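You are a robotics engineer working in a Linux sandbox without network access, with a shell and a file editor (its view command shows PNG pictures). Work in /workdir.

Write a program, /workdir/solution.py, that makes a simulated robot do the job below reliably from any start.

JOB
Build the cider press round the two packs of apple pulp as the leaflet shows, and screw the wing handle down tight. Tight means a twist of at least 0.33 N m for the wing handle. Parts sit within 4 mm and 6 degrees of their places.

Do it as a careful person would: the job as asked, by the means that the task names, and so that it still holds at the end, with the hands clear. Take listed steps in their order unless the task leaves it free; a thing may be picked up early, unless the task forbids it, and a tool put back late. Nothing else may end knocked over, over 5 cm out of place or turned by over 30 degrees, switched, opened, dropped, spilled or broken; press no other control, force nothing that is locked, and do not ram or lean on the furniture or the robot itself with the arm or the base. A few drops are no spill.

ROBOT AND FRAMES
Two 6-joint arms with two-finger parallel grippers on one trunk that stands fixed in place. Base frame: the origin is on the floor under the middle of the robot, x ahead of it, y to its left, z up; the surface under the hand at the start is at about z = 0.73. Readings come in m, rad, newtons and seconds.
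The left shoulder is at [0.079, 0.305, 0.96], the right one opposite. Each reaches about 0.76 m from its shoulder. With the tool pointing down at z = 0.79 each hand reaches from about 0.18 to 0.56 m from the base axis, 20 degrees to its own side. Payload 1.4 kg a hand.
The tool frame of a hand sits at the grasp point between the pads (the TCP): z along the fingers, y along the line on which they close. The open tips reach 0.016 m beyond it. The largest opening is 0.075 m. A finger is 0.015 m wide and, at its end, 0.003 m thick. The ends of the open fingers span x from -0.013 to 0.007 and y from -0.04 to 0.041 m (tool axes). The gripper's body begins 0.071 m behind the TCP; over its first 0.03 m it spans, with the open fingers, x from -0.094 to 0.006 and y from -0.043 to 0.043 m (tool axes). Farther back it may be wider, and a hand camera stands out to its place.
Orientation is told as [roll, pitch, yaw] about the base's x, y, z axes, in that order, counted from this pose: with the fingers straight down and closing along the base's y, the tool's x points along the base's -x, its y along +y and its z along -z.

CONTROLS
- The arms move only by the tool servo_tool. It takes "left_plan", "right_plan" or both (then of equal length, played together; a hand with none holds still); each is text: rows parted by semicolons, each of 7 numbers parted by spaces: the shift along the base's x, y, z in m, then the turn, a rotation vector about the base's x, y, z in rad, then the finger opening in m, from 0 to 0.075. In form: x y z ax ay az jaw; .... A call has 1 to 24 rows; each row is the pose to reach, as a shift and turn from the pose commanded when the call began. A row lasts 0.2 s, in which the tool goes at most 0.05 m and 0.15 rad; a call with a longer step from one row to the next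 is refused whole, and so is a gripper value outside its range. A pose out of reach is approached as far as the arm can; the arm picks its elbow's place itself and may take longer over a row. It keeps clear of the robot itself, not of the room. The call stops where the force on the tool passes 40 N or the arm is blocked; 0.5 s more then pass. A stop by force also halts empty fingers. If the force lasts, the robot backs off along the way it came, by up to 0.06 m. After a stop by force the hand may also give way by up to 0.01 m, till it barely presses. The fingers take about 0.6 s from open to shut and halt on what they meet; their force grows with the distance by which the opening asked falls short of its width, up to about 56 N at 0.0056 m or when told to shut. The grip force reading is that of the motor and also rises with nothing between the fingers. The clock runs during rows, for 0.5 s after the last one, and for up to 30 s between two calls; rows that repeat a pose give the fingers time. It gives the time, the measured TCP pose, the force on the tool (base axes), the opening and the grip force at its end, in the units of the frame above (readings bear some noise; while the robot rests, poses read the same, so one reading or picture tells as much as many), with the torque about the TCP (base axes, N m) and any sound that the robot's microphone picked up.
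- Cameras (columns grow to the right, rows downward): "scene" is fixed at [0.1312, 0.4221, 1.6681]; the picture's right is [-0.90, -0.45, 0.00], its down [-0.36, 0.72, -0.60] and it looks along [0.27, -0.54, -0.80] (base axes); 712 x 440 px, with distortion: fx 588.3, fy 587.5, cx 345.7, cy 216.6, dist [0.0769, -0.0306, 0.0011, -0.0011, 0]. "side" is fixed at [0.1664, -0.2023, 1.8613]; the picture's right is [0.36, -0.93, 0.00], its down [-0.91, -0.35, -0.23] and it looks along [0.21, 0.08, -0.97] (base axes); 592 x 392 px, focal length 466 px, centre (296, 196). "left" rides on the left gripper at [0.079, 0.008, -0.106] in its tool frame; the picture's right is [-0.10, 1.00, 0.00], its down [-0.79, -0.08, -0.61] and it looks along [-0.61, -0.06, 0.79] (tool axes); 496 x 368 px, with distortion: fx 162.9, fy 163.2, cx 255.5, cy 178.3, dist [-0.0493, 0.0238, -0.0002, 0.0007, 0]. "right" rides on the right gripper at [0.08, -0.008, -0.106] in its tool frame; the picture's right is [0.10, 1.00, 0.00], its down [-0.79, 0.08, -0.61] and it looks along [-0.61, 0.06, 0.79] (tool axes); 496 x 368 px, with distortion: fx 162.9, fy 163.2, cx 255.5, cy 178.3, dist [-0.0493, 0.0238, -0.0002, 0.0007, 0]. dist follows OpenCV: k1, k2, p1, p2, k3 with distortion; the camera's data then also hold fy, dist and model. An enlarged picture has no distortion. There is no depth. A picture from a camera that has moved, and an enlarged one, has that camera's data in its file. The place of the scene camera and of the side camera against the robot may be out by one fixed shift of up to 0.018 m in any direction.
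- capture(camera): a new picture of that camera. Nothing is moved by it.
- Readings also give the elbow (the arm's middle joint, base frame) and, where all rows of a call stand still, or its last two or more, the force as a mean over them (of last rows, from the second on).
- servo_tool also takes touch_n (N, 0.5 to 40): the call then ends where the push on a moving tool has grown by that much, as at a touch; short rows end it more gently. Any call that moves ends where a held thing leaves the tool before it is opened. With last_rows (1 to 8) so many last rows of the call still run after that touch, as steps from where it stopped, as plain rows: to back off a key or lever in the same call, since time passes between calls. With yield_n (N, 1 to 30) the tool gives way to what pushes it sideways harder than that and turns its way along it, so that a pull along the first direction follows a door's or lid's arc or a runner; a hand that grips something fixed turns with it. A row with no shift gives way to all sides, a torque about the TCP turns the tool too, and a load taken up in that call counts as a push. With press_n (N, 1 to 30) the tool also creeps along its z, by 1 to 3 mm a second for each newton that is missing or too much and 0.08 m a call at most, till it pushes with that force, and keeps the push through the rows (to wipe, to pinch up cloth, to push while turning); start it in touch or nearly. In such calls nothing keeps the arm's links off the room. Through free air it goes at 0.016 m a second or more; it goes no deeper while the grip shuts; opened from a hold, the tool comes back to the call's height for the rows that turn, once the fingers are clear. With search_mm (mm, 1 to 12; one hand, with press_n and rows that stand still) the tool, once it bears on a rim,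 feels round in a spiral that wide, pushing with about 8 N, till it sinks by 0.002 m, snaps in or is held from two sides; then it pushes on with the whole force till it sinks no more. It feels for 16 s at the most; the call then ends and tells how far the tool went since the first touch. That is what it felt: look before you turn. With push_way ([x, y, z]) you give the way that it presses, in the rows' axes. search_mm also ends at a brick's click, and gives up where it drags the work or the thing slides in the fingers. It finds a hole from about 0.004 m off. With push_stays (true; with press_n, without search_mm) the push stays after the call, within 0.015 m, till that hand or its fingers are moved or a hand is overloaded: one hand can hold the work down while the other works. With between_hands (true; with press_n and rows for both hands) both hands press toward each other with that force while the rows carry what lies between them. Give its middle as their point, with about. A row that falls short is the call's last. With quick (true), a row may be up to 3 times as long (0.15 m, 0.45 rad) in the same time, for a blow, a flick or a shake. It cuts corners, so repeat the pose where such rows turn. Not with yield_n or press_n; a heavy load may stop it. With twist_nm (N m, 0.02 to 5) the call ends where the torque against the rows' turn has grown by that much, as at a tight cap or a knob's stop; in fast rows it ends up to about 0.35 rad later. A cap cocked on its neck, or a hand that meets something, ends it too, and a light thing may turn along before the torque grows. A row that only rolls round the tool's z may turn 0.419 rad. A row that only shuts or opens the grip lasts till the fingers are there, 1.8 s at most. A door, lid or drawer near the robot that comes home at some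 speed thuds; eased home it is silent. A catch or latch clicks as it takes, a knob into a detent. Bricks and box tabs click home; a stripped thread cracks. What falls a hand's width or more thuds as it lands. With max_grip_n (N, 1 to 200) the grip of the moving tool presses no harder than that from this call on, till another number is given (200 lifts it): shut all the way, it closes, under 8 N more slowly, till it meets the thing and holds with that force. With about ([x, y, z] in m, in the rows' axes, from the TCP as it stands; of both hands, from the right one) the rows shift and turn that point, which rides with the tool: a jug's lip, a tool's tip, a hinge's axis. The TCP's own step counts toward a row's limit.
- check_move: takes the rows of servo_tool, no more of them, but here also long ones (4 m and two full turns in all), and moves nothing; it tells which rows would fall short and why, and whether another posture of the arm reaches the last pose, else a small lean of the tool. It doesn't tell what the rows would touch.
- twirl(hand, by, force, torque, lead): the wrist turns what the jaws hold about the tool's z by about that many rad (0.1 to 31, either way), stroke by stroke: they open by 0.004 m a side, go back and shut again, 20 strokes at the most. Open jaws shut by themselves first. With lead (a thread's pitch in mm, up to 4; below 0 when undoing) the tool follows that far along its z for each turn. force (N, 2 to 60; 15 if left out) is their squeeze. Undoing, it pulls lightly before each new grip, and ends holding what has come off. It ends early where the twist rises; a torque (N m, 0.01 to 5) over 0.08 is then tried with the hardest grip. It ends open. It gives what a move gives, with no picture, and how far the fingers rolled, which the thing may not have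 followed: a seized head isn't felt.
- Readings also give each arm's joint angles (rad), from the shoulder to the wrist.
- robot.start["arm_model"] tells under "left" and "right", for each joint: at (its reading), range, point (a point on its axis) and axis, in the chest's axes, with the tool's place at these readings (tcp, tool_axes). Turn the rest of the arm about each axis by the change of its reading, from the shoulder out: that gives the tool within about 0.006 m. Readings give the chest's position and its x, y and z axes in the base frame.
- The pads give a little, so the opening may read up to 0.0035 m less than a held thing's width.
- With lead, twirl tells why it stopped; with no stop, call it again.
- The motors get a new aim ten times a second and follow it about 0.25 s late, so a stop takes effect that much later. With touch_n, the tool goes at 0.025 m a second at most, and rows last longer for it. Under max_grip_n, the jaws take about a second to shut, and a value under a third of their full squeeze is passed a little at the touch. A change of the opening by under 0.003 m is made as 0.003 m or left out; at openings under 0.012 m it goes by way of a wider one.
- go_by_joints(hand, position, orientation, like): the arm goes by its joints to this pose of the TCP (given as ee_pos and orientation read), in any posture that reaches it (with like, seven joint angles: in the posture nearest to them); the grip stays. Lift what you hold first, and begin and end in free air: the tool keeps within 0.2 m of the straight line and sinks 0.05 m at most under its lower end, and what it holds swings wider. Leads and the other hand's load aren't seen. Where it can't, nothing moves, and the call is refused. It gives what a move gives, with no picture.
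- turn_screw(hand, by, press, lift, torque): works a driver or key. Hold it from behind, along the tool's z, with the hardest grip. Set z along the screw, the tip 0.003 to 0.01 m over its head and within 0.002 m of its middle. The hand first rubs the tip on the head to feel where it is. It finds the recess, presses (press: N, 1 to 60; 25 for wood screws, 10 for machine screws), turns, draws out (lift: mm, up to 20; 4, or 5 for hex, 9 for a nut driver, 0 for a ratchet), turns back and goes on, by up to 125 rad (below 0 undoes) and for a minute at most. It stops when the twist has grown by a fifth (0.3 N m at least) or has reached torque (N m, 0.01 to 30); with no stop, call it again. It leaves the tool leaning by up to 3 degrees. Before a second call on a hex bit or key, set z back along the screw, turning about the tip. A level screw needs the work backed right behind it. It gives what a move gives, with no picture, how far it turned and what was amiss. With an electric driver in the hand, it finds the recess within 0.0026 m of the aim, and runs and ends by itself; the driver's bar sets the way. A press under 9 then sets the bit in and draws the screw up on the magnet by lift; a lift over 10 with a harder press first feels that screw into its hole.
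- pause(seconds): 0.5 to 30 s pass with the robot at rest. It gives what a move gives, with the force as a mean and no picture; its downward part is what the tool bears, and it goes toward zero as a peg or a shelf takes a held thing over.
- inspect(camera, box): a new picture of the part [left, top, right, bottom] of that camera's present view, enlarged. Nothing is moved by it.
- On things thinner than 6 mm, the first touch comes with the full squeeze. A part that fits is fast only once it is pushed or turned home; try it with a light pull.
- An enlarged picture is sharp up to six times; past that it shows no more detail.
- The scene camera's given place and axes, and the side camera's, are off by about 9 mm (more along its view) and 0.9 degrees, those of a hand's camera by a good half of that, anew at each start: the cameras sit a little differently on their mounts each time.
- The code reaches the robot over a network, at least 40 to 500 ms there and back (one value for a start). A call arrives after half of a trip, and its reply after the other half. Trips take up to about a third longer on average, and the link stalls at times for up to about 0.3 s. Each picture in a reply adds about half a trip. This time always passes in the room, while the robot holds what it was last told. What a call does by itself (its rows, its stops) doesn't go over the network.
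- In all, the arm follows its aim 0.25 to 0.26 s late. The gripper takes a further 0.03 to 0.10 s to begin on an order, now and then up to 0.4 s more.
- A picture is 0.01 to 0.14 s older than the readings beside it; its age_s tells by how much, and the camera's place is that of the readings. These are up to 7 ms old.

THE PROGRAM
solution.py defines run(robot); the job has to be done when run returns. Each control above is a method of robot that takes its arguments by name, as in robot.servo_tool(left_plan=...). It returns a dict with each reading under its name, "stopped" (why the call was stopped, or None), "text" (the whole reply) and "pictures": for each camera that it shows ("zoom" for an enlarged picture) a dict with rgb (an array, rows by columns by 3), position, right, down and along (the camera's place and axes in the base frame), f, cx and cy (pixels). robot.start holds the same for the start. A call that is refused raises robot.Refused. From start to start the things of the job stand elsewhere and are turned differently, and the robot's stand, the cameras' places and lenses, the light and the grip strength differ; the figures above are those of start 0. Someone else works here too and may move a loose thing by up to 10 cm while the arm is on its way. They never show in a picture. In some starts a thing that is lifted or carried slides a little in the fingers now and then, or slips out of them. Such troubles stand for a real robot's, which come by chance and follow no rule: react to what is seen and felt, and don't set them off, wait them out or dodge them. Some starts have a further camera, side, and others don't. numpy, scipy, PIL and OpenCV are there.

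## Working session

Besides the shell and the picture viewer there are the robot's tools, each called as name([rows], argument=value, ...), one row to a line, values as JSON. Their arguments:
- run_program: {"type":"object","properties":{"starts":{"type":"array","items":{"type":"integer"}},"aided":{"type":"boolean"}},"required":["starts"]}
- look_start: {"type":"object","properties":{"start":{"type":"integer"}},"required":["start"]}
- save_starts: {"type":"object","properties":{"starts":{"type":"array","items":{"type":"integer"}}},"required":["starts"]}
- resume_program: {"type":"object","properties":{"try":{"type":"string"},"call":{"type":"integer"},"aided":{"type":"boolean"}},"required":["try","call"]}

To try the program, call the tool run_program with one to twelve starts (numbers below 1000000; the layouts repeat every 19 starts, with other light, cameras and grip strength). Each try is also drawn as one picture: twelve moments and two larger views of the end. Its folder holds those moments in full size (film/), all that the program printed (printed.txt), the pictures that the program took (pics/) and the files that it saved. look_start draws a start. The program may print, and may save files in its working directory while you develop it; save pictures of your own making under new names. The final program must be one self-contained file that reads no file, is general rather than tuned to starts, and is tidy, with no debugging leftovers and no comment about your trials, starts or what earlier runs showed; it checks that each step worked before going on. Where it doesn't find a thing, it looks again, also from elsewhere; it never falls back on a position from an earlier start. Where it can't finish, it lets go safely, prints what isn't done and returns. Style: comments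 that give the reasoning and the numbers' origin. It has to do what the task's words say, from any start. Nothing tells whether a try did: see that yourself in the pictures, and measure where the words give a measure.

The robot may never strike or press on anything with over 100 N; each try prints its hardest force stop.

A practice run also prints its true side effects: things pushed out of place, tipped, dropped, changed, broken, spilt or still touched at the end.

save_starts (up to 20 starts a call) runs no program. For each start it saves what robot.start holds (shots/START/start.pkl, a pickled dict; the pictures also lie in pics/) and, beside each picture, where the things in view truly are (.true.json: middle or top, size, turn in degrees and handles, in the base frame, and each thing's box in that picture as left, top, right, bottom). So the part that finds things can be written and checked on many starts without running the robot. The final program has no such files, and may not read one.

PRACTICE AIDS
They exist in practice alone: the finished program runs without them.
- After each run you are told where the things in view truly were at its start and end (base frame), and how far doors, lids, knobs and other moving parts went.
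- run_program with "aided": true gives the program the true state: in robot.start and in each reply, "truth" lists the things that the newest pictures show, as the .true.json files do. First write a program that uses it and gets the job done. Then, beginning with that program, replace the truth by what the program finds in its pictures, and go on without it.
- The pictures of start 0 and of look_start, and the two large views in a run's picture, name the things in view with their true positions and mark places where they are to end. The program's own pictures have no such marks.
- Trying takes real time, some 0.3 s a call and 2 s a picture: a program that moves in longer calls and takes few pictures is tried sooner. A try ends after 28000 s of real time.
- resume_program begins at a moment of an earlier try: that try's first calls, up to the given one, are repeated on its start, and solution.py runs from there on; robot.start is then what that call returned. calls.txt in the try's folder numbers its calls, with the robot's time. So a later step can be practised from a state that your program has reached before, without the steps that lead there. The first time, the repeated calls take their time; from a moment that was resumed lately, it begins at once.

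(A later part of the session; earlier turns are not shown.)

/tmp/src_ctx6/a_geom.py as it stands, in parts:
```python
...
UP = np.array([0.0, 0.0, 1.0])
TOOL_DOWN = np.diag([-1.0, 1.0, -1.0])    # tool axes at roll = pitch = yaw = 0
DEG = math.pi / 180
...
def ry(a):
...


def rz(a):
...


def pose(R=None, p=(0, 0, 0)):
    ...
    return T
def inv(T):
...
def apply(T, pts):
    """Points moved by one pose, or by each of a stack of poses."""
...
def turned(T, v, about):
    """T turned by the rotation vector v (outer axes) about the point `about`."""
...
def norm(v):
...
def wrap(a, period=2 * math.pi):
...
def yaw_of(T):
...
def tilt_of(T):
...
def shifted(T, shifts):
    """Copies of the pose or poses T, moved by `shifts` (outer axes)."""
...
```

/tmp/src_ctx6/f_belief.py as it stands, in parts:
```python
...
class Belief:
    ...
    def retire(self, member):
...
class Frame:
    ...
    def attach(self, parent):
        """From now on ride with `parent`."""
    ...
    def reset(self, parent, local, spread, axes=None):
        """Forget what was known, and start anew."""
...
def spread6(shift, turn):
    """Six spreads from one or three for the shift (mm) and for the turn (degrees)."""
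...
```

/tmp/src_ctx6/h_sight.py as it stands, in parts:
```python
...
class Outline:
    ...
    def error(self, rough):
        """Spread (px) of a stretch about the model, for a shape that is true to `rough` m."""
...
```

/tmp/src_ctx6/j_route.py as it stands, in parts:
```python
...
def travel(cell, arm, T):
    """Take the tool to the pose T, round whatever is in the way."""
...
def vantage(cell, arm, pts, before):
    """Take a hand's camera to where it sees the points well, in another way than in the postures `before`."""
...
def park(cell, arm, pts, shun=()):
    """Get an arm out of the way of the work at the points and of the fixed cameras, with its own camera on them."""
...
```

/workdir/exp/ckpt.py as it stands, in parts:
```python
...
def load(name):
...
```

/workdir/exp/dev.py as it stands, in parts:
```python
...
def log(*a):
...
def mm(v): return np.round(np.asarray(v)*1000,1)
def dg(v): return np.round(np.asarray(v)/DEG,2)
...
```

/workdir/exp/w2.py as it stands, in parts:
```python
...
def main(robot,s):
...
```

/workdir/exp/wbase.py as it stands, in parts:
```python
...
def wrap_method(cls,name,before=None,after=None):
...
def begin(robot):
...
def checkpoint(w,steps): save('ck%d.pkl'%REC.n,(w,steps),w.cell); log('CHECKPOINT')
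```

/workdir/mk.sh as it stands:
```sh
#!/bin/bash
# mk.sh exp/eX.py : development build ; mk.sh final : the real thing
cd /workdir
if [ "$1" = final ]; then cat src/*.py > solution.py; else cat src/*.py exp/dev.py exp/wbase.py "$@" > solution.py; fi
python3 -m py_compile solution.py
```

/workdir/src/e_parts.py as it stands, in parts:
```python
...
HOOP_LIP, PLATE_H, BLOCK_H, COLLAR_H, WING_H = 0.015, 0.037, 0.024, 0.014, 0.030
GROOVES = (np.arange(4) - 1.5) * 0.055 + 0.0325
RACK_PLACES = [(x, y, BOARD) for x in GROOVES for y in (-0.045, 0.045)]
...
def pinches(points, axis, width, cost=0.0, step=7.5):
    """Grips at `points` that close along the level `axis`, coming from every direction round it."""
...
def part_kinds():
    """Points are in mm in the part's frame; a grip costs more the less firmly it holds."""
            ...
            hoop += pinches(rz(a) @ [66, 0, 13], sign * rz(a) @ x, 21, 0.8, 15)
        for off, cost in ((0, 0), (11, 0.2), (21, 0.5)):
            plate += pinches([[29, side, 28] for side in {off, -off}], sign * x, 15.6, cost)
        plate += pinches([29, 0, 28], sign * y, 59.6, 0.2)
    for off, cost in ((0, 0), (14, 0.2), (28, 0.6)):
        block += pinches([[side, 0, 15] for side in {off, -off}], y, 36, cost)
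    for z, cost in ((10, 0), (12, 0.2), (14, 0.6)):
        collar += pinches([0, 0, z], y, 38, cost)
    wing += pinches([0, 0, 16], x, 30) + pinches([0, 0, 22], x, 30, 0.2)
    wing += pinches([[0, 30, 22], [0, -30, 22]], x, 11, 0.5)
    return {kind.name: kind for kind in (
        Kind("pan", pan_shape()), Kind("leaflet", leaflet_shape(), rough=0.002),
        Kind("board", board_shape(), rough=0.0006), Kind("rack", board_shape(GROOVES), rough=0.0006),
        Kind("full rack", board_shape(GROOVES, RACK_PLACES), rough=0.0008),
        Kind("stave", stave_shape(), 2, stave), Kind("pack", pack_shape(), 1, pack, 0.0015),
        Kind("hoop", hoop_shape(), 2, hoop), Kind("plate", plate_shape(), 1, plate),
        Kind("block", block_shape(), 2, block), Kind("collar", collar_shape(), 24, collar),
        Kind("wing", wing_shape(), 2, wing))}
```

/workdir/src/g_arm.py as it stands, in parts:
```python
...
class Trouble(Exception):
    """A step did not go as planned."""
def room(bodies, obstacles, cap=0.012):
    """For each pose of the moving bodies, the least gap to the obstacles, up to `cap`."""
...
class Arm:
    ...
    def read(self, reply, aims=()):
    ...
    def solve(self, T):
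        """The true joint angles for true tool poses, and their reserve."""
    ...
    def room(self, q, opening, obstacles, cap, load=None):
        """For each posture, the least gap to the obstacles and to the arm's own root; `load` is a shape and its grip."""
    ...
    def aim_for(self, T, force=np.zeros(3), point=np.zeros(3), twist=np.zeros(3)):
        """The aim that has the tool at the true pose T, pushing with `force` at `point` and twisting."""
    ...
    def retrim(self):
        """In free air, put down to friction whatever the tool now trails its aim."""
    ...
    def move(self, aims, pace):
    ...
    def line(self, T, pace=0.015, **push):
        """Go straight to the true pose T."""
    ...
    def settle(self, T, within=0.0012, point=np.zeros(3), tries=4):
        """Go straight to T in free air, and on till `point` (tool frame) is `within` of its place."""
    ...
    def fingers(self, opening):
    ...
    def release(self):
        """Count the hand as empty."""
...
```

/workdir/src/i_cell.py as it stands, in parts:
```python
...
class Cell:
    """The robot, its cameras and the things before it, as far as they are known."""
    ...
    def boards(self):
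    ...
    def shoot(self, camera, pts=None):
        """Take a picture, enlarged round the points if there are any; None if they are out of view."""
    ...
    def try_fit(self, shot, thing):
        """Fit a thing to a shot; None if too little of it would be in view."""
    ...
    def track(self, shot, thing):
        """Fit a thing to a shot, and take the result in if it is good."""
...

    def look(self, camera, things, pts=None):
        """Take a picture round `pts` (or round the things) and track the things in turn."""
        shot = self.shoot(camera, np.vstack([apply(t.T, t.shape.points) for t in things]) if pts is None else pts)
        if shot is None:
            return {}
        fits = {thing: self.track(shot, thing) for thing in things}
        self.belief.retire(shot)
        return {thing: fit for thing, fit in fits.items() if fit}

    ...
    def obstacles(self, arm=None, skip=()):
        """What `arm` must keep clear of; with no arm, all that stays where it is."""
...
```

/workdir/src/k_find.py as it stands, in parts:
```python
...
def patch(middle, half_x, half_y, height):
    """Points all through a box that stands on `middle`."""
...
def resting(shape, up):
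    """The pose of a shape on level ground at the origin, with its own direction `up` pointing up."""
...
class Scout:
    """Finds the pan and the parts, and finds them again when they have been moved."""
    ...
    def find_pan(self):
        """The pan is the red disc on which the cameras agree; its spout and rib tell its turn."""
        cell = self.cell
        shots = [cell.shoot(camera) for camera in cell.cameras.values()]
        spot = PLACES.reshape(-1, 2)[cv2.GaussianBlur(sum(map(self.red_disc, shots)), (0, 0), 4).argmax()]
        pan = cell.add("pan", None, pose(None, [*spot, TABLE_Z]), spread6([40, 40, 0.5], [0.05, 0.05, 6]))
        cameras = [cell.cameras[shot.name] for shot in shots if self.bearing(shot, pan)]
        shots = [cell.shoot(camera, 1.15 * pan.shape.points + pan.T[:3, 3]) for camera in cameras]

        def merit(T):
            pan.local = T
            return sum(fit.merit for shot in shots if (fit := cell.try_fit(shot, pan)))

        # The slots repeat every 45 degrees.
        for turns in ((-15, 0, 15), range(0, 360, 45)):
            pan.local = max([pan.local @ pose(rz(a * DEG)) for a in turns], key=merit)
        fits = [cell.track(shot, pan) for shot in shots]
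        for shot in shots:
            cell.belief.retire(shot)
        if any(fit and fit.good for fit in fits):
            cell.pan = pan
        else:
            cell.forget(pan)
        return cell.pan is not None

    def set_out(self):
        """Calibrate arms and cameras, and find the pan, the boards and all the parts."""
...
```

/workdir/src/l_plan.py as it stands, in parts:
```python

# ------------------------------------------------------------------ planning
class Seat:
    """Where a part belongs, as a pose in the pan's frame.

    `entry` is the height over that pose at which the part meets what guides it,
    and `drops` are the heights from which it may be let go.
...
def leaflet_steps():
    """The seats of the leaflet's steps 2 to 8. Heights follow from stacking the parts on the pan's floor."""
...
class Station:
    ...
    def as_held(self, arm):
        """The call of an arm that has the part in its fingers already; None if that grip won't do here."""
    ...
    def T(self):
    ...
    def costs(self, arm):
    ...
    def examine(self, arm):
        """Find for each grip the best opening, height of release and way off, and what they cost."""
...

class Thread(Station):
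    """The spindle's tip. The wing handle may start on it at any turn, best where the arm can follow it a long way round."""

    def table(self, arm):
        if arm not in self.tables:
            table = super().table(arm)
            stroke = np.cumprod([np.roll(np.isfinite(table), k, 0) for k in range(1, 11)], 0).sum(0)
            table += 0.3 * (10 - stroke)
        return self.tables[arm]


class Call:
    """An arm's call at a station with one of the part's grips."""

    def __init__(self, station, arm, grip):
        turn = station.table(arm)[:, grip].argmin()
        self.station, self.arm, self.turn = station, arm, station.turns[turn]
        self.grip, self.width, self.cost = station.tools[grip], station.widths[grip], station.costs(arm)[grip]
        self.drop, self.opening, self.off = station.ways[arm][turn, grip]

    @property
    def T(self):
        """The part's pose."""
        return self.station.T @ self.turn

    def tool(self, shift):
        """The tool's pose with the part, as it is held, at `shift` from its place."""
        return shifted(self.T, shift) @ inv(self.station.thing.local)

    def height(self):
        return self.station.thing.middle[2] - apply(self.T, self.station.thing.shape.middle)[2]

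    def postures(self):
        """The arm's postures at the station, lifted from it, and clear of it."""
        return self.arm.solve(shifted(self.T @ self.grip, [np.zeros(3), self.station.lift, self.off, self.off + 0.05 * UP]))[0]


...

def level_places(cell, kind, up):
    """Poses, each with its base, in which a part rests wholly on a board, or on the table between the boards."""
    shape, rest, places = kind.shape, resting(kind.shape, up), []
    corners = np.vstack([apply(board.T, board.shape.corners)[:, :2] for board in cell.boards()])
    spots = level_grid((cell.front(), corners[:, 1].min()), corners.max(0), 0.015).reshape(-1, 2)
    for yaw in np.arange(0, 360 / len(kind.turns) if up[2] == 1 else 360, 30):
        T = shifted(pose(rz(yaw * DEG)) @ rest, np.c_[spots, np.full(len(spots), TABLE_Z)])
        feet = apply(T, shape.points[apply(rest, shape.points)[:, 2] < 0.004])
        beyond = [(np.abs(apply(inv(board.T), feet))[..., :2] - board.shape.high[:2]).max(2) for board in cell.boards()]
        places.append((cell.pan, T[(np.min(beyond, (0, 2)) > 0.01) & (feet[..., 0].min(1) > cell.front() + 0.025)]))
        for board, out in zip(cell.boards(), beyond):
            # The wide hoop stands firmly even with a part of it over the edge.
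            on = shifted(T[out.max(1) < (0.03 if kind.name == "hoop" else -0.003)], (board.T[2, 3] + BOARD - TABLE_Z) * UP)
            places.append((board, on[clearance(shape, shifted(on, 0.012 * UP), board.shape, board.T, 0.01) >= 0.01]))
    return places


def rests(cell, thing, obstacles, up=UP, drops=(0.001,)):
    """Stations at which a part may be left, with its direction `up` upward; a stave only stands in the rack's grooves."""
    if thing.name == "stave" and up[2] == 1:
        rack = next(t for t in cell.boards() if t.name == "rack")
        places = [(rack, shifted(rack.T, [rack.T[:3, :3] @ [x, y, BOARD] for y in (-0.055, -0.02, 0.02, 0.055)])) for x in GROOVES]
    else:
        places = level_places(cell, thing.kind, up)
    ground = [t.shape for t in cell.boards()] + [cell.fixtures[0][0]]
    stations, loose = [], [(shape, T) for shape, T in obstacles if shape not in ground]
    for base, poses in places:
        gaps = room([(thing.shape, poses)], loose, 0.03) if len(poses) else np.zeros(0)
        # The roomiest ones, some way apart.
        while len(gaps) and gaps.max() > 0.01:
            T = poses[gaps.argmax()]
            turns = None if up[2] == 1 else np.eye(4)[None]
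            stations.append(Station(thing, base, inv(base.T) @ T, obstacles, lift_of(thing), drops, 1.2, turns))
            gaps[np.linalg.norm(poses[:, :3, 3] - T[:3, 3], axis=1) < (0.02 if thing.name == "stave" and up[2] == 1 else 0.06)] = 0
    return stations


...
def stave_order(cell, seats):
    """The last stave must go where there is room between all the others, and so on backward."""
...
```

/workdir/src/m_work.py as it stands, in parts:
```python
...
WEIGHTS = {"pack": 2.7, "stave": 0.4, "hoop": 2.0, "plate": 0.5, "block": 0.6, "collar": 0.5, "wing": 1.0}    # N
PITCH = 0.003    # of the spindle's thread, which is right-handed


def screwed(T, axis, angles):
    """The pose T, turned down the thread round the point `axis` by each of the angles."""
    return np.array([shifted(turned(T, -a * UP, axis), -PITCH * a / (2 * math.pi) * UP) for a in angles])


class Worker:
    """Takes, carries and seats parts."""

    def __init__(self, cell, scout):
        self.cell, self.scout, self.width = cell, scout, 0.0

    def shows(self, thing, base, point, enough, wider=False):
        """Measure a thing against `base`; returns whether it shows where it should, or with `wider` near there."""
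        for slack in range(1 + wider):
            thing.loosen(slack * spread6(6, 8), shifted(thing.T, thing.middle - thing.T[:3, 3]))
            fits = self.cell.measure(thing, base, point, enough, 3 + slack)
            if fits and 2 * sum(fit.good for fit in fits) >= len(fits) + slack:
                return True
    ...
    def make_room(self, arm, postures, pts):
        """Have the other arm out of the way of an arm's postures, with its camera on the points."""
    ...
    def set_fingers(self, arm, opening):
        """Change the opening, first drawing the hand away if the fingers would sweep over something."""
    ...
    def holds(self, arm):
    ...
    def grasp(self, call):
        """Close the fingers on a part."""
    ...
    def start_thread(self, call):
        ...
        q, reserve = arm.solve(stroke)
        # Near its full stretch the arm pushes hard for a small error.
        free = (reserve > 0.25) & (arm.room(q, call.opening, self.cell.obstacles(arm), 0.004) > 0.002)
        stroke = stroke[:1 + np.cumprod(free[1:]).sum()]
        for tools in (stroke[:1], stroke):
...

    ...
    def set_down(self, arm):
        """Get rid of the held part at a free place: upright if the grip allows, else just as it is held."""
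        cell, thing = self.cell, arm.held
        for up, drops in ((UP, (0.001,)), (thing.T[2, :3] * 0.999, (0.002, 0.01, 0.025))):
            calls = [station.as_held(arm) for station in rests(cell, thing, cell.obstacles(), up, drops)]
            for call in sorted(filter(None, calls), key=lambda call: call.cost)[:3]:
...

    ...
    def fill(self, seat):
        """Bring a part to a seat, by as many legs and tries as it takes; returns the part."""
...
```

```bash
cd /workdir; python3 - <<'EOF'
p='src/l_plan.py'; s=open(p).read()
old=s[s.index('class Thread(Station):'):s.index('class Call:')]
new='''def screwed(T, axis, angles):
    """The pose or poses T, turned down the thread round the point `axis` by each of the angles."""
    return np.array([shifted(turned(np.eye(4), -a * UP, axis), -PITCH * a / (2 * math.pi) * UP) @ T for a in angles])


class Thread(Station):
    """A place of the wing handle on the spindle; a grip is the better the farther the arm can follow it round."""

    def table(self, arm):
        if arm not in self.tables:
            table, tools = super().table(arm), (self.T @ self.turns)[:, None] @ self.tools
            free = arm.solve(screwed(tools, self.T[:3, 3], np.arange(0, 91, 15) * DEG))[1] > STRETCH
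            table += np.tensordot([3, 2, 1, 0.5, 0.4, 0.2, 0.2], 1 - np.cumprod(free, 0), 1)
        return self.tables[arm]


'''
s=s.replace(old,new)
s=s.replace('''# ------------------------------------------------------------------ planning
''','''# ------------------------------------------------------------------ planning
STRETCH = 0.25    # rad of reserve; with less, the arm is so nearly stretched that it pushes hard for a small error


''')
s=s.replace('''def level_places(cell, kind, up):
    """Poses, each with its base, in which a part rests wholly on a board, or on the table between the boards."""
    shape, rest, places = kind.shape, resting(kind.shape, up), []''','''def level_places(cell, kind, up, span):
    """Poses, each with its base, in which a part rests wholly on a board, or on the table between the boards."""
    shape, rest, places = kind.shape, resting(kind.shape, up), []''')
s=s.replace("np.arange(0, 360 / len(kind.turns) if up[2] == 1 else 360, 30)","np.arange(0, span, 30)")
s=s.replace('''def rests(cell, thing, obstacles, up=UP, drops=(0.001,)):
    """Stations at which a part may be left, with its direction `up` upward; a stave only stands in the rack's grooves."""
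    if thing.name == "stave" and up[2] == 1:''','''def rests(cell, thing, obstacles, up=None):
    """Stations at which a part may be stood up, a stave in the rack's grooves, or left with its direction `up` upward."""
    upright = up is None
    turns, drops = (thing.kind.turns, [0.001]) if upright else (np.eye(4)[None], [0.002, 0.01, 0.025])
    if grooved := upright and thing.name == "stave":''')
s=s.replace("places = level_places(cell, thing.kind, up)","places = level_places(cell, thing.kind, UP if upright else up, 360 / len(turns))")
s=s.replace("            turns = None if up[2] == 1 else np.eye(4)[None]\n","")
s=s.replace('(0.02 if thing.name == "stave" and up[2] == 1 else 0.06)','(0.02 if grooved else 0.06)')
open(p,'w').write(s)
p='src/m_work.py'; s=open(p).read()
a=s.index('PITCH = 0.003'); b=s.index('class Worker:')
s=s[:a]+'\n\n'+s[b:]
s=s.replace('''        for up, drops in ((UP, (0.001,)), (thing.T[2, :3] * 0.999, (0.002, 0.01, 0.025))):
            calls = [station.as_held(arm) for station in rests(cell, thing, cell.obstacles(), up, drops)]''','''        for up in (None, thing.T[2, :3]):
            calls = [station.as_held(arm) for station in rests(cell, thing, cell.obstacles(), up)]''')
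s=s.replace('''        # Near its full stretch the arm pushes hard for a small error.
        free = (reserve > 0.25)''','''        free = (reserve > STRETCH)''')
open(p,'w').write(s)
p='src/e_parts.py'; s=open(p).read()
s=s.replace('''GROOVES = (np''','''PITCH = 0.003    # of the spindle's thread, which is right-handed
GROOVES = (np''')
s=s.replace('''    wing += pinches([0, 0, 16], x, 30) + pinches([0, 0, 22], x, 30, 0.2)
''','''    for a in range(-40, 41, 10):
        wing += pinches([0, 0, 16], rz(a * DEG) @ x, 30, abs(a) / 50) + pinches([0, 0, 22], rz(a * DEG) @ x, 30, 0.2 + abs(a) / 50)
''')
open(p,'w').write(s)
EOF
cat > /tmp/w1.py <<'EOF'
exec(open('/workdir/devlib.py').read())
import time
k=part_kinds()['wing']
ang=np.round(np.arctan2(k.tools[:,1,1],k.tools[:,0,1])/DEG); el=np.round(np.arcsin(-k.tools[:,2,2].clip(-1,1))/DEG)
for a in np.unique(ang): print(a,((ang==a)&(el>15)).sum(),end='; ')
print()
for s in map(int,sys.argv[1:]):
    c,sc=load('/workdir/scenes/%d.pkl'%s); t0=time.time()
    for step in leaflet_steps():
        for seat in step:
            t=[t for t in c.things if t.name==seat.name and not t.fitted][0]; t.local=c.pan.T@seat.local; t.fitted=True
    out=[]
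    for a in range(0,180,15):
        t.local=c.pan.T@pose(rz(a*DEG),[0,0,0.199])
        st=Thread(t,t,np.eye(4),c.obstacles(skip=[t]),0*UP)
        best=9
        for arm in c.arms.values():
            st.examine(arm); best=min(best,(st.costs(arm)+t.kind.costs).min())
        out.append('%.1f'%best)
    print(s,np.round(c.pan.T[:2,3],2),' '.join(out),'%.0fs'%(time.time()-t0),flush=True)
EOF
python3 /tmp/w1.py 0 1 2 3 4 5 6 7 8 9 10 12 13 14 15 16 17 18
```

```text
-30.0 6; -20.0 17; -10.0 38; 0.0 61; 10.0 38; 20.0 17; 30.0 8; 
0 [ 0.53 -0.23] 0.6 0.9 1.0 0.6 0.4 0.2 0.4 0.2 0.0 0.0 0.1 0.1 6s
1 [ 0.43 -0.  ] 0.1 0.2 0.4 0.2 0.0 0.0 0.0 0.0 0.2 0.1 0.0 0.0 8s
2 [ 0.51 -0.13] 0.1 0.2 0.8 0.6 0.4 0.2 0.0 0.0 0.2 0.1 0.0 0.0 6s
3 [0.48 0.04] 0.0 0.2 0.7 0.4 0.2 0.1 0.0 0.0 0.0 0.2 0.0 0.0 7s
4 [0.54 0.03] 0.0 0.4 0.8 0.4 0.2 0.1 0.0 0.0 0.0 0.2 0.0 0.0 6s
5 [ 0.47 -0.  ] 0.0 0.0 0.2 0.6 0.4 0.3 0.0 0.0 0.0 0.1 0.2 0.0 8s
6 [0.55 0.2 ] 0.2 2.5 1.6 1.1 0.6 0.5 0.2 0.0 0.0 0.0 0.1 0.4 6s
7 [0.48 0.14] 0.0 0.2 1.1 0.7 0.4 0.3 0.0 0.0 0.0 0.1 0.2 0.0 7s
8 [ 0.51 -0.2 ] 0.6 1.3 0.8 0.4 0.2 0.0 0.2 0.2 0.0 0.0 0.0 0.2 6s
9 [0.52 0.11] 0.0 0.2 1.3 0.8 0.4 0.3 0.0 0.0 0.0 0.1 0.2 0.0 7s
10 [ 0.54 -0.25] 0.6 0.9 1.5 1.0 0.6 0.6 0.4 0.2 0.0 0.0 0.0 0.0 6s
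12 [0.45 0.14] 0.0 0.0 0.3 0.7 0.4 0.3 0.0 0.0 0.0 0.1 0.2 0.0 8s
13 [0.51 0.2 ] 0.0 0.2 1.4 1.0 0.6 0.5 0.2 0.0 0.0 0.0 0.1 0.2 7s
14 [0.49 0.01] 0.0 0.2 0.8 0.4 0.2 0.1 0.0 0.0 0.0 0.2 0.0 0.0 7s
15 [0.44 0.15] 0.0 0.0 0.2 0.7 0.4 0.3 0.0 0.0 0.0 0.1 0.2 0.0 8s
16 [0.49 0.17] 0.0 0.0 0.3 1.0 0.6 0.5 0.2 0.0 0.0 0.0 0.2 0.2 7s
17 [ 0.46 -0.06] 0.1 0.6 0.4 0.2 0.0 0.0 0.0 0.0 0.2 0.0 0.0 0.0 8s
18 [0.53 0.07] 0.0 0.2 1.0 0.6 0.4 0.2 0.0 0.0 0.0 0.2 0.2 0.0 6s
```

```bash
cd /workdir; python3 - <<'EOF'
p='src/i_cell.py'; s=open(p).read()
s=s.replace('''    def look(self, camera, things, pts=None):''','''    def choose_turn(self, thing, shots, turns):
        """Turn a thing about its z by the one of `turns` (degrees) in which it suits the shots best."""
        def merit(T):
            thing.local = T
            return sum(fit.merit for shot in shots if (fit := self.try_fit(shot, thing)))

        thing.local = max([thing.local @ pose(rz(a * DEG)) for a in turns], key=merit)

    def look(self, camera, things, pts=None):''')
open(p,'w').write(s)
p='src/k_find.py'; s=open(p).read()
old=s[s.index('''
        def merit(T):
            pan.local = T'''):s.index("        fits = [cell.track(shot, pan) for shot in shots]")]
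s=s.replace(old,'''        # The slots repeat every 45 degrees.
        for turns in ((-15, 0, 15), range(0, 360, 45)):
            cell.choose_turn(pan, shots, turns)
''')
open(p,'w').write(s)
EOF
cat > src/n_wing.py <<'EOF'


# ----------------------------------------------------------- the wing handle
class Handle:
    """Screws the wing handle down, once its thread has taken.

    No arm can stand upright over the spindle to spin it. So the shut fingers push a wing
    round like a crank till it bears on the collar, and a grip on the hub then tightens it.
    """

    TIP = np.array([-0.005, 0, 0.001])    # the place on the shut fingers that bears on a wing's upper edge
    RADII = np.array([0.036, 0.030])    # of its round, along the fingers' width and across; between hub and wing tip
    STIFFNESS = 220    # N/m, of the arm at the fingertips
    TWIST = 0.6    # N m; the job asks for 0.33, and the joints' friction may feign 0.2

    def __init__(self, worker, wing):
        self.worker, self.cell, self.wing = worker, worker.cell, wing
        self.under = [t for t in self.cell.things if t.name in ("block", "collar")]

    def gap(self):
        return self.wing.T[2, 3] - max(apply(t.T, t.shape.corners)[:, 2].max() for t in self.under)

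    def locate(self):
        """Measure the handle's height and turn, which the fingers may not have left as they felt it."""
        cell, wing = self.cell, self.wing
        pts = patch(wing.T[:3, 3] - 0.04 * UP, 0.05, 0.05, 0.075)
        for _ in range(3):
            shots = [shot for camera in cell.cameras.values() if (shot := cell.shoot(camera, pts))]
            for shot, thing in itertools.product(shots, [cell.pan, *self.under]):
                cell.track(shot, thing)
            local = pose(rz(yaw_of(wing.local)), wing.local[2, 3] * UP)
            wing.reset(cell.pan, local, spread6([0.5, 0.5, 1.5], [0.7, 0.7, 10]))
            cell.choose_turn(wing, shots, range(0, 180, 30))
            fits = [cell.track(shot, wing) for shot in shots]
            for shot in shots:
                cell.belief.retire(shot)
            if any(fit and fit.good for fit in fits):
                return
            arm = cell.arms["left" if wing.T[1, 3] > 0 else "right"]
            vantage(cell, arm, pts, self.worker.scout.before[arm])
        raise Trouble("the wing handle is not to be seen on the spindle")

    def round_of(self, way, tilt, angles, z):
        """Tool poses with TIP at `angles` round the spindle; the fingers lean by `tilt` toward the azimuth `way`."""
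        R, angles = rz(way) @ ry(-tilt) @ TOOL_DOWN, np.asarray(angles)
        radii = np.hypot(self.RADII[0] * np.cos(angles - way), self.RADII[1] * np.sin(angles - way))
        tips = np.c_[radii * np.cos(angles), radii * np.sin(angles), np.broadcast_to(z, len(angles))]
        return shifted(pose(R, [*self.cell.pan.T[:2, 3], 0] - R @ self.TIP), tips)

    def choose_round(self, z):
        """The arm, azimuth and lean for cranking. The fingers are a wedge that stands evenly at a lean of 16 degrees."""
        cell, choices = self.cell, []
        for arm, aside, tilt in itertools.product(cell.arms.values(), (0, -20, 20), range(16, 50, 4)):
            out = self.wing.T[:3, 3] - arm.foot[:3, 3]
            way = math.atan2(out[1], out[0]) + aside * DEG
            tools = self.round_of(way, tilt * DEG, np.arange(8) * math.pi / 4, z)
            q, reserve = arm.solve(np.vstack([tools, shifted(tools, 0.03 * UP)]))
            if reserve.min() > 0.1 and arm.room(q, 0, cell.obstacles(skip=[self.wing]), 0.005).min() > 0.002:
                choices.append((tilt + 0.1 * abs(aside) + 150 * max(0, 0.35 - reserve.min()), arm, way, tilt * DEG, q))
        if not choices:
            raise Trouble("no arm reaches round the spindle")
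        return min(choices, key=lambda choice: choice[0])[1:]

    def crank(self, most, limit=7.0):
        """Push a wing round by up to `most` rad; returns whether it has come up against `limit` newtons."""
        cell, wing, axis = self.cell, self.wing, self.cell.pan.T[:3, 3]
        level, left = wing.T[2, 3] + WING_H - 0.004, self.gap() / PITCH * 2 * math.pi
        arm, way, tilt, postures = self.choose_round(level)
        self.worker.make_room(arm, postures, apply(wing.T, wing.shape.corners))
        self.worker.set_fingers(arm, 0)
        # The fingers go in 55 degrees behind a wing, and touch it at about 22.
        start = angle = yaw_of(wing.T) + 145 * DEG
        entry = self.round_of(way, tilt, [angle], level)[0]
        travel(cell, arm, shifted(entry, 0.03 * UP))
        arm.settle(entry, 0.002)
        arm.trim, force = np.zeros(6), 2.0
        while start - angle < most + 33 * DEG and force < limit:
            # Short steps where the collar may be near, as a stopped wing builds up 1.3 N for each 10 degrees.
            near_end = start - angle > left - 4 or start == angle
            angles = angle - np.arange(1, 3 if near_end else 7) * 12.5 * DEG
            tools = self.round_of(way, tilt, angles, level - PITCH * (start - angles) / (2 * math.pi))
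            # The push is put into the aims, and some of it downward, or the fingers would ride up and over.
            pushes = [force * (rz(a) @ [0, -1, -0.4]) for a in angles]
            arm.move([arm.aim_for(T, push, self.TIP) for T, push in zip(tools, pushes)], 0.012)
            tip, wanted = apply(arm.T, self.TIP) - axis, apply(tools[-1], self.TIP) - axis
            lag = wrap(math.atan2(tip[1], tip[0]) - angles[-1])
            angle, force = angles[-1] + lag, max(0.0, force + self.STIFFNESS * lag * norm(wanted[:2]))
            self.note(arm, start - angle, lag, force, tip, wanted)
            if tip[2] > wanted[2] + 0.008 or abs(norm(tip[:2]) - norm(wanted[:2])) > 0.012:
                force = 0.0
                break
        arm.line(self.round_of(way, tilt, [angle + 15 * DEG], apply(arm.T, self.TIP)[2])[0], 0.008)
        arm.line(shifted(arm.T, 0.04 * UP))
        wing.local = screwed(wing.local, np.zeros(3), [max(0.0, start - angle - 33 * DEG)])[0]
        return force >= limit

    def note(self, *a):
        pass

    def tighten(self):
        """Take the hub and twist it by up to a quarter turn; returns whether it has stood the full twist."""
        cell, wing, axis = self.cell, self.wing, self.cell.pan.T[:3, 3]
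        station, calls = Thread(wing, wing, np.eye(4), cell.obstacles(skip=[wing]), np.zeros(3)), []
        for arm in cell.arms.values():
            station.examine(arm)
            # Only a grip on the hub twists without pushing the press aside.
            costs = np.where(wing.kind.widths > 0.02, station.costs(arm) + wing.kind.costs, np.inf)
            calls += [(costs.min(), Call(station, arm, costs.argmin()))] if np.isfinite(costs.min()) else []
        if not calls:
            raise Trouble("no grip reaches the wing handle's hub")
        call = min(calls, key=lambda one: one[0])[1]
        arm = call.arm
        self.worker.make_room(arm, call.postures(), apply(wing.T, wing.shape.corners))
        self.worker.grasp(call)
        start, angle, asked, tight = arm.T, 0.0, 0.3, False
        for _ in range(40):
            tools = screwed(start, axis, [angle, angle + 5 * DEG])
            q, reserve = arm.solve(tools)
            if tight or angle > 90 * DEG or reserve.min() < 0.1 or arm.room(q, call.opening, cell.obstacles(arm, [wing]), 0.003).min() < 0.001:
                break
            # The aim leads the hand by no more than the joints give under that twist, so the twist can't overshoot.
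            arm.move([arm.aim_for(tools[0], twist=-asked * UP)], 0.01)
            advance = -gap(start, arm.T)[1][2] - angle
            angle += advance
            felt = (arm.torque + np.cross(arm.T[:3, 3] - axis, arm.force))[2]
            self.note(arm, angle, asked, felt)
            tight = felt > self.TWIST and advance < 1 * DEG
            asked = min(asked + 0.15 * (felt < self.TWIST), 2 * self.TWIST if advance < 1 * DEG else 1.3 * self.TWIST)
        arm.move([arm.aim_for(arm.T)], 0.01)
        wing.local = screwed(wing.local, np.zeros(3), [angle])[0]
        arm.fingers(call.opening)
        arm.retrim()
        arm.line(shifted(arm.T, 0.04 * UP), 0.01)
        return tight

    def screw_down(self):
        stopped = False
        for _ in range(12):
            self.locate()
            if stopped and self.gap() < 0.0015:
                if self.tighten():
                    return self.locate()
            else:
                stopped = self.crank(min(self.gap() / PITCH + 0.6, 2.2) * 2 * math.pi)
        raise Trouble("the wing handle won't come tight")
EOF
cat > src/z_job.py <<'EOF'


# ------------------------------------------------------------------- the job
def stand_clear(worker):
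    """Set down whatever a hand still holds, and take both hands away from the press."""
    cell = worker.cell
    for arm in cell.arms.values():
        with contextlib.suppress(Trouble, cell.robot.Refused):
            if arm.held and worker.holds(arm):
                worker.set_down(arm)
            arm.release()
            if cell.pan:
                park(cell, arm, patch(cell.pan.T[:3, 3], 0.1, 0.1, 0.2))


def run(robot):
    cell = Cell(robot)
    worker = Worker(cell, Scout(cell))
    steps = leaflet_steps()
    try:
        worker.scout.set_out()
        while steps:
            seats = stave_order(cell, steps[0]) if steps[0][0].name == "stave" else steps[0]
            for seat in seats:
                part = worker.fill(seat)
            if part.name == "wing":
                Handle(worker, part).screw_down()
            del steps[0]
        print("The press is built and the wing handle is tight.")
    except (Trouble, robot.Refused) as trouble:
        print(f"Stopped, as {trouble}. Not done: " + ", ".join(seats[0].name for seats in steps))
    stand_clear(worker)
EOF
python3 - <<'EOF'
p='/workdir/exp/wbase.py'; s=open(p).read()
s+='''
_rec=Worker.recover
def recover(self,arm,thing):
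    log('TROUBLE',sys.exc_info()[1],'held',bool(arm.held),'gap',mm(arm.opening),'at',np.round(thing.middle,3),'t',REC.last['time_s']); was=thing.T
    r=_rec(self,arm,thing); log('TROUBLE over:','same' if r is thing else 'found anew','moved',mm(r.middle-apply(was,r.shape.middle)),'up',np.round(r.T[2,:3],2)); return r
Worker.recover=recover
def _note(h,arm,*a):
    if len(a)==5: turned_,lag,force,tip,wanted=a; log('crank %.0f lag %.0f force %.1f dr %.1f dz %.1f'%(turned_/DEG,lag/DEG,force,1000*(norm(tip[:2])-norm(wanted[:2])),1000*(tip[2]-wanted[2])),'F',np.round(arm.force@rz(math.atan2(tip[1],tip[0])),1))
    else: log('twist %.1f asked %.2f felt %.2f'%(a[0]/DEG,a[1],a[2]),'F',arm.force,'M',arm.torque,'gap',mm(arm.opening))
Handle.note=_note
def _located(r,h):
    L=inv(h.cell.pan.T)@h.wing.T; log('WING at',mm(L[:3,3]),'yaw %.0f tilt %.1f gap %.1f'%(yaw_of(h.wing.T)/DEG,tilt_of(L)/DEG,1000*h.gap()),'pan',mm(h.cell.pan.T[:2,3]),dg(yaw_of(h.cell.pan.T)))
wrap_method(Handle,'locate',after=_located)
wrap_method(Handle,'choose_round',after=lambda r,h,z: log('WING round',r[0].hand,dg(r[1:3])))
wrap_method(Handle,'crank',after=lambda r,h,*a: log('WING cranked, stopped',r,'expect yaw %.0f'%(yaw_of(h.wing.T)/DEG)))
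wrap_method(Handle,'tighten',after=lambda r,h: log('WING tight',r))
wrap_method(Worker,'start_thread',after=lambda r,w,call: log('WING started',mm((inv(w.cell.pan.T)@call.arm.held.T)[:3,3]),'stroke',dg(gap(call.arm.held.T,call.T)[1][2])))
'''
open(p,'w').write(s)
open('/workdir/exp/w1.py','w').write('''def main(robot,s):
    w,steps=begin(robot)
    try:
        while steps:
            if steps[0][0].name=='stave' and len(steps[0])==8: steps[0]=stave_order(w.cell,steps[0])
            checkpoint(w,steps)
            w.fill(steps[0][0])
            steps[0].pop(0)
            if not steps[0]: steps.pop(0)
        checkpoint(w,steps)
        h=Handle(w,[t for t in w.cell.things if t.name=='wing'][0])
        _t=h.tighten
        def tighten(): checkpoint(w,steps); return _t()
        h.tighten=tighten
        h.screw_down(); print('done',REC.n)
    except Trouble as e:
        log('TROUBLE, giving up',traceback.format_exc()[-700:]); print('gave up:',e,REC.n); checkpoint(w,steps)
    stand_clear(w)
''')
EOF
./mk.sh exp/w1.py; cat fake.py | head -60
```

```text
# kinematic stand-in for the robot: smoke tests without the simulator
import sys,os,pickle,numpy as np,time
src=open('/workdir/solution.py').read(); s=int(sys.argv[1])
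os.makedirs(f'/tmp/fake_start{s}',exist_ok=True); os.chdir(f'/tmp/fake_start{s}'); G={'__name__':'solution'}; exec(compile(src,'solution.py','exec'),G); globals().update({k:v for k,v in G.items() if not k.startswith('__')})
class Fake:
    Refused=ValueError
    def __init__(f):
        f.start=pickle.load(open(f'/workdir/shots/{s}/start.pkl','rb')); f.st=dict(f.start)
        f.T={h:pose(Rotation.from_euler('xyz',f.st[h+'_orientation']).as_matrix()@TOOL_DOWN,f.st[h+'_ee_pos']) for h in SIDE}
    def servo_tool(f,**k):
        for h in SIDE:
            if h+'_plan' not in k: continue
            rows=np.array([r.split() for r in k[h+'_plan'].split(';')],float); prev=np.zeros(7); assert len(rows)<=24
            for r in rows:
                assert norm(r[:3]-prev[:3])<=0.05 and norm(rotvec(rot(r[3:6])@rot(prev[3:6]).T))<=0.15,(r,prev); prev=r
            T=f.T[h]=pose(rot(r[3:6])@f.T[h][:3,:3],f.T[h][:3,3]+r[:3]); q,res=ik(h,T); S=SIDE[h]; p=np.pi/2
            assert res>-0.2,res
            f.st[h+'_joint angles']=[-S*q[0],q[1],0,q[2]+p,q[3]+p,S*q[4]+p,S*q[5]]; f.st[h+'_ee_pos']=T[:3,3]; f.st[h+'_orientation']=Rotation.from_matrix(T[:3,:3]@TOOL_DOWN).as_euler('xyz')
            f.st[h+'_finger_gap']=r[6] if r[6]>0 else sys._getframe(4).f_locals.get('width',0.01)
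        return {**f.st,'pictures':{},'stopped':None,'text':''}
    def inspect(f,camera,box=None):
        p=dict(f.start['pictures'][camera]); p['rgb']=p['rgb']*0
        if box: z=p['rgb'].shape[1]/(box[2]-box[0]); p.update(f=p['f']*z,fy=p['f']*z,cx=(p['cx']-box[0])*z,cy=(p['cy']-box[1])*z,dist=[0]*5)
        return {'pictures':{'zoom':p},'stopped':None,'text':''}
    capture=inspect
t=time.time(); run(Fake()); print('%.0f s'%(time.time()-t))
```

```bash
cd /workdir; cat > exp/w3.py <<'EOF'
def main(robot,s):
    w,_=begin(robot); c=w.cell; wing=[t for t in c.things if t.name=='wing'][0]; wing.attach(c.pan)
    h=Handle(w,wing)
    h.locate(); h.crank(1.5*2*math.pi); h.locate(); h.crank(0.7*2*math.pi); h.locate(); h.tighten(); h.locate(); stand_clear(w)
EOF
./mk.sh exp/w3.py; echo "025 98" > resume.txt
```

```text
(no output)
```

resume_program(try="025_start9", call=98)

```text
start 9: the program ran to its end; ended at 305 s after 94 calls; force stops 0; side effects: none; picture: runs/026_start9/film.png
truly, at the start (base frame, m): press pan middle [0.506, 0.109, 0.838], turned -93.0 degrees; oak stave middle [0.614, 0.438, 0.796], turned -87.0 degrees; oak stave middle [0.618, 0.348, 0.796], turned -87.0 degrees; oak stave middle [0.559, 0.435, 0.796], turned -87.0 degrees; oak stave middle [0.563, 0.345, 0.796], turned -87.0 degrees; oak stave middle [0.504, 0.433, 0.796], turned -87.0 degrees; oak stave middle [0.508, 0.343, 0.796], turned -87.0 degrees; oak stave middle [0.449, 0.43, 0.796], turned -87.0 degrees; oak stave middle [0.453, 0.34, 0.796], turned -87.0 degrees; pack of apple pulp middle [0.351, 0.485, 0.786], turned -126.0 degrees; half round plate middle [0.451, -0.128, 0.757], turned -89.0 degrees; pack of apple pulp middle [0.393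, 0.326, 0.786], turned -87.0 degrees; half round plate middle [0.413, -0.287, 0.757], turned -97.0 degrees; basket hoop middle [0.565, -0.152, 0.759], turned -89.0 degrees; bridge block middle [0.584, -0.265, 0.751], turned -89.0 degrees; thrust collar middle [0.339, -0.273, 0.743], turned -9.0 degrees
truly, at the end (base frame, m): press pan middle [0.506, 0.11, 0.838], turned -93.0 degrees; oak stave middle [0.614, 0.438, 0.796], turned -87.0 degrees; oak stave middle [0.618, 0.348, 0.796], turned -87.0 degrees; oak stave middle [0.559, 0.435, 0.796], turned -87.0 degrees; oak stave middle [0.563, 0.345, 0.796], turned -87.0 degrees; oak stave middle [0.504, 0.433, 0.796], turned -87.0 degrees; oak stave middle [0.508, 0.343, 0.796], turned -87.0 degrees; oak stave middle [0.449, 0.43, 0.796], turned -87.0 degrees; oak stave middle [0.453, 0.34, 0.796], turned -87.0 degrees; pack of apple pulp middle [0.351, 0.485, 0.786], turned -126.0 degrees; half round plate middle [0.451, -0.128, 0.757], turned -89.0 degrees; pack of apple pulp middle [0.393, 0.326, 0.786], turned -87.0 degrees; half round plate middle [0.413, -0.287, 0.757], turned -97.0 degrees; basket hoop middle [0.565, -0.152, 0.759], turned -89.0 degrees; bridge block middle [0.584, -0.265, 0.751], turned -89.0 degrees; thrust collar middle [0.339, -0.273, 0.743], turned -9.0 degrees
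```

```bash
cd /workdir; ./lg 026 'WING|crank|twist|TROUBLE|Trouble|Error|>>|BAD'
```

```text
102 WING at [ -0.   0. 210.] yaw 75 tilt 0.3 gap 177.5 pan [519.  110.6] -3.12
102 WING round left [-22.41  32.  ]
107 crank 36 lag -11 force 0.5 dr 5.0 dz -8.4 F [-0.8  1.4  0.6]
108 crank 91 lag 20 force 3.1 dr 1.2 dz -4.0 F [ 2.3  3.3 -0.9]
109 crank 174 lag -8 force 2.2 dr -3.5 dz 0.2 F [-0.4  1.3  0.6]
110 crank 233 lag 16 force 4.4 dr -4.8 dz 0.6 F [-2.5  4.1 -0.4]
111 crank 311 lag -3 force 4.0 dr -0.7 dz 1.0 F [0.5 3.8 3.8]
112 crank 414 lag -29 force 0.3 dr 10.1 dz -14.8 F [-5.4  1.   1.5]
113 crank 467 lag 22 force 2.9 dr 2.9 dz -6.5 F [ 1.6  2.4 -1.3]
114 crank 543 lag -1 force 2.9 dr -4.1 dz -1.9 F [-1.4  3.1  0. ]
115 crank 611 lag 6 force 3.7 dr -4.0 dz 1.5 F [1.8 3.4 3.4]
117 WING cranked, stopped False expect yaw -144
121 WING at [  0.1  -0.2 205.3] yaw -154 tilt 0.4 gap 172.9 pan [518.9 110.6] -3.12
121 WING round left [-22.44  32.  ]
124 crank 26 lag -1 force 1.8 dr 0.3 dz 1.5 F [-1.9  1.4  0.1]
125 crank 73 lag 28 force 5.1 dr -3.7 dz 4.6 F [0.9 4.9 1.4]
126 crank 182 lag -34 force 0.8 dr 14.2 dz -19.4 F [-1.5  1.4  0.5]
128 WING cranked, stopped False expect yaw 56
132 WING at [  0.2  -0.1 204.1] yaw 62 tilt 0.8 gap 171.7 pan [518.9 110.6] -3.12
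143 twist 0.2 asked 0.30 felt 0.06 F [-2.2  1.9 -1.4] M [-0.21 -0.18  0.06] gap 29.6
144 twist 0.8 asked 0.45 felt 0.00 F [-1.3  2.2  0.3] M [-0.02  0.16  0.01] gap 29.6
145 twist 1.9 asked 0.60 felt 0.04 F [0.8 0.9 0.7] M [-0.03  0.24  0.04] gap 29.6
146 twist 3.3 asked 0.75 felt 0.07 F [-1.   1.8  0.1] M [-0.06  0.13  0.08] gap 29.6
147 twist 4.6 asked 0.78 felt 0.07 F [-0.3  1.8 -0.9] M [-0.11  0.17  0.08] gap 29.6
148 twist 6.1 asked 0.78 felt 0.03 F [ 2.   0.9 -0.5] M [-0.06  0.25  0.03] gap 29.6
149 twist 7.5 asked 0.78 felt 0.06 F [ 0.8  1.2 -0.5] M [-0.08  0.27  0.07] gap 29.6
150 twist 9.0 asked 0.78 felt 0.09 F [-0.3  2.3 -1. ] M [-0.07  0.2   0.1 ] gap 29.6
151 twist 10.3 asked 0.78 felt 0.05 F [ 1.   0.1 -0.9] M [-0.08  0.25  0.05] gap 29.6
152 twist 11.8 asked 0.78 felt 0.10 F [-0.7  2.4 -0.5] M [-0.17  0.03  0.11] gap 29.6
153 twist 13.2 asked 0.78 felt 0.06 F [-1.2  1.6 -0.6] M [-0.18  0.    0.07] gap 29.6
154 twist 14.5 asked 0.78 felt 0.07 F [ 1.3  0.2 -2.3] M [-0.23  0.15  0.07] gap 29.6
155 twist 15.9 asked 0.78 felt 0.08 F [-0.4  1.8 -1. ] M [-0.16  0.06  0.09] gap 29.6
156 twist 17.0 asked 0.78 felt 0.08 F [ 0.1  1.9 -0.7] M [-0.15  0.08  0.09] gap 29.6
157 twist 18.3 asked 0.78 felt 0.08 F [ 0.1  1.  -1.8] M [-0.31  0.05  0.08] gap 29.6
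158 twist 19.4 asked 0.78 felt 0.07 F [-0.1  2.2 -0.8] M [-0.06  0.18  0.08] gap 29.6
159 twist 20.9 asked 0.78 felt 0.08 F [-0.5  2.  -1.3] M [-0.25 -0.04  0.09] gap 29.6
160 twist 22.3 asked 0.78 felt 0.10 F [ 0.5  1.9 -0.2] M [-0.29  0.03  0.11] gap 29.6
161 twist 23.5 asked 0.78 felt 0.04 F [0.9 1.  0.1] M [-0.03  0.21  0.04] gap 29.6
162 twist 24.8 asked 0.78 felt 0.07 F [ 0.3  1.  -0.8] M [-0.03  0.16  0.07] gap 29.6
163 twist 25.9 asked 0.78 felt 0.08 F [ 1.   0.3 -1.1] M [-0.09  0.17  0.08] gap 29.6
164 twist 27.4 asked 0.78 felt 0.08 F [ 1.7  1.2 -0.9] M [-0.22  0.07  0.09] gap 29.6
165 twist 28.7 asked 0.78 felt 0.09 F [ 0.1  1.5 -1.4] M [-0.09  0.08  0.09] gap 29.6
166 twist 30.0 asked 0.78 felt 0.13 F [ 0.5  1.1 -1.1] M [-0.14  0.14  0.13] gap 29.6
167 twist 31.2 asked 0.78 felt 0.07 F [-0.5  1.7 -1.2] M [-0.13  0.05  0.07] gap 29.6
168 twist 32.2 asked 0.78 felt 0.03 F [-0.4  1.6 -1.7] M [-0.28  0.11  0.03] gap 29.6
169 twist 33.2 asked 0.78 felt 0.07 F [-0.4  2.  -1.2] M [-0.23  0.06  0.08] gap 29.6
170 twist 34.6 asked 0.93 felt 0.03 F [ 0.8  1.3 -0.4] M [-0.07  0.28  0.04] gap 29.6
171 twist 35.8 asked 0.78 felt 0.09 F [-1.1  1.6 -1.9] M [-0.22  0.02  0.09] gap 29.6
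172 twist 36.9 asked 0.78 felt 0.10 F [ 0.3  0.9 -1.5] M [0.01 0.06 0.1 ] gap 29.6
173 twist 37.7 asked 0.78 felt 0.12 F [-0.3  0.7 -1.5] M [-0.21  0.08  0.12] gap 29.6
174 twist 39.2 asked 0.93 felt -0.02 F [ 0.9  1.7 -1.1] M [-0.3   0.18 -0.01] gap 29.6
175 twist 40.0 asked 0.78 felt 0.06 F [-0.9  0.7  0.7] M [-0.16  0.19  0.06] gap 29.6
176 twist 41.3 asked 0.93 felt 0.02 F [1.6 1.6 0.7] M [-0.26  0.21  0.03] gap 29.6
177 twist 41.9 asked 0.78 felt 0.12 F [ 0.  -0.3 -1. ] M [-0.13  0.22  0.12] gap 29.6
178 twist 43.0 asked 0.93 felt 0.13 F [0.9 1.  0. ] M [0.12 0.12 0.13] gap 29.6
179 twist 43.6 asked 0.78 felt 0.09 F [-0.2  0.5  0. ] M [0.02 0.22 0.09] gap 29.6
180 twist 44.7 asked 0.93 felt 0.13 F [-1.1  2.   0.1] M [0.02 0.1  0.13] gap 29.6
181 twist 45.1 asked 0.78 felt 0.11 F [0.1 1.2 0.8] M [0.   0.13 0.11] gap 29.6
182 twist 45.9 asked 0.93 felt -0.03 F [ 1.1  0.1 -0.4] M [-0.33  0.51 -0.03] gap 29.6
185 WING tight False
189 WING at [  0.2  -0.2 203.7] yaw 16 tilt 0.5 gap 171.4 pan [518.9 110.6] -3.12
```

```bash
cd /workdir; python3 - <<'EOF'
p='src/n_wing.py'; s=open(p).read()
s=s.replace('''    STIFFNESS = 220    # N/m, of the arm at the fingertips
''','''    DRAG, LIMIT = 2.7, 6.0    # N on a wing: what the free thread takes, and what shows that the handle bears
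''')
s=s.replace('''def crank(self, most, limit=7.0):
        """Push a wing round by up to `most` rad; returns whether it has come up against `limit` newtons."""''','''def crank(self, most):
        """Push a wing round by up to `most` rad; returns whether it has come to a stop."""''')
s=s.replace('''        arm.trim, force = np.zeros(6), 2.0
        while start - angle < most + 33 * DEG and force < limit:
            # Short steps where the collar may be near, as a stopped wing builds up 1.3 N for each 10 degrees.
            near_end = start - angle > left - 4 or start == angle
''','''        arm.line(self.round_of(way, tilt, [start - 33 * DEG], level)[0], 0.008)
        start = angle = start - 33 * DEG
        arm.trim, force = np.zeros(6), self.DRAG
        while start - angle < most and force < self.LIMIT:
            # Short steps where the collar may be near, as a stopped wing builds up 1 N for each 10 degrees.
            near_end = start - angle > left - 3
''')
s=s.replace('''        start = angle = yaw_of(wing.T) + 145 * DEG
        entry = self.round_of(way, tilt, [angle], level)[0]''','''        start = angle = yaw_of(wing.T) + 112 * DEG
        entry, touch = self.round_of(way, tilt, [start + 33 * DEG, start], level)''')
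s=s.replace('''        arm.line(self.round_of(way, tilt, [start - 33 * DEG], level)[0], 0.008)
        start = angle = start - 33 * DEG
''','''        arm.line(touch, 0.008)
''')
s=s.replace('''            angle, force = angles[-1] + lag, max(0.0, force + self.STIFFNESS * lag * norm(wanted[:2]))''','''            # The arm gives 5 to 10 mm a newton; half of that is made up at a time, so that it doesn't hunt.
            angle, force = angles[-1] + lag, max(1.0, force + 60 * lag * norm(wanted[:2]))''')
s=s.replace("[max(0.0, start - angle - 33 * DEG)]","[start - angle]").replace("return force >= limit","return force >= self.LIMIT")
open(p,'w').write(s)
EOF
./mk.sh exp/w1.py; sed -n '/def crank/,/def note/p' src/n_wing.py; free -m
```

```text
    def crank(self, most):
        """Push a wing round by up to `most` rad; returns whether it has come to a stop."""
        cell, wing, axis = self.cell, self.wing, self.cell.pan.T[:3, 3]
        level, left = wing.T[2, 3] + WING_H - 0.004, self.gap() / PITCH * 2 * math.pi
        arm, way, tilt, postures = self.choose_round(level)
        self.worker.make_room(arm, postures, apply(wing.T, wing.shape.corners))
        self.worker.set_fingers(arm, 0)
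        # The fingers go in 55 degrees behind a wing, and touch it at about 22.
        start = angle = yaw_of(wing.T) + 112 * DEG
        entry, touch = self.round_of(way, tilt, [start + 33 * DEG, start], level)
        travel(cell, arm, shifted(entry, 0.03 * UP))
        arm.settle(entry, 0.002)
        arm.line(touch, 0.008)
        arm.trim, force = np.zeros(6), self.DRAG
        while start - angle < most and force < self.LIMIT:
            # Short steps where the collar may be near, as a stopped wing builds up 1 N for each 10 degrees.
            near_end = start - angle > left - 3
            angles = angle - np.arange(1, 3 if near_end else 7) * 12.5 * DEG
            tools = self.round_of(way, tilt, angles, level - PITCH * (start - angles) / (2 * math.pi))
            # The push is put into the aims, and some of it downward, or the fingers would ride up and over.
            pushes = [force * (rz(a) @ [0, -1, -0.4]) for a in angles]
            arm.move([arm.aim_for(T, push, self.TIP) for T, push in zip(tools, pushes)], 0.012)
            tip, wanted = apply(arm.T, self.TIP) - axis, apply(tools[-1], self.TIP) - axis
            lag = wrap(math.atan2(tip[1], tip[0]) - angles[-1])
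            # The arm gives 5 to 10 mm a newton; half of that is made up at a time, so that it doesn't hunt.
            angle, force = angles[-1] + lag, max(1.0, force + 60 * lag * norm(wanted[:2]))
            self.note(arm, start - angle, lag, force, tip, wanted)
            if tip[2] > wanted[2] + 0.008 or abs(norm(tip[:2]) - norm(wanted[:2])) > 0.012:
                force = 0.0
                break
        arm.line(self.round_of(way, tilt, [angle + 15 * DEG], apply(arm.T, self.TIP)[2])[0], 0.008)
        arm.line(shifted(arm.T, 0.04 * UP))
        wing.local = screwed(wing.local, np.zeros(3), [start - angle])[0]
        return force >= self.LIMIT

    def note(self, *a):
               total        used        free      shared  buff/cache   available
Mem:            3984         363        3619          13         231        3621
Swap:              0           0           0
```

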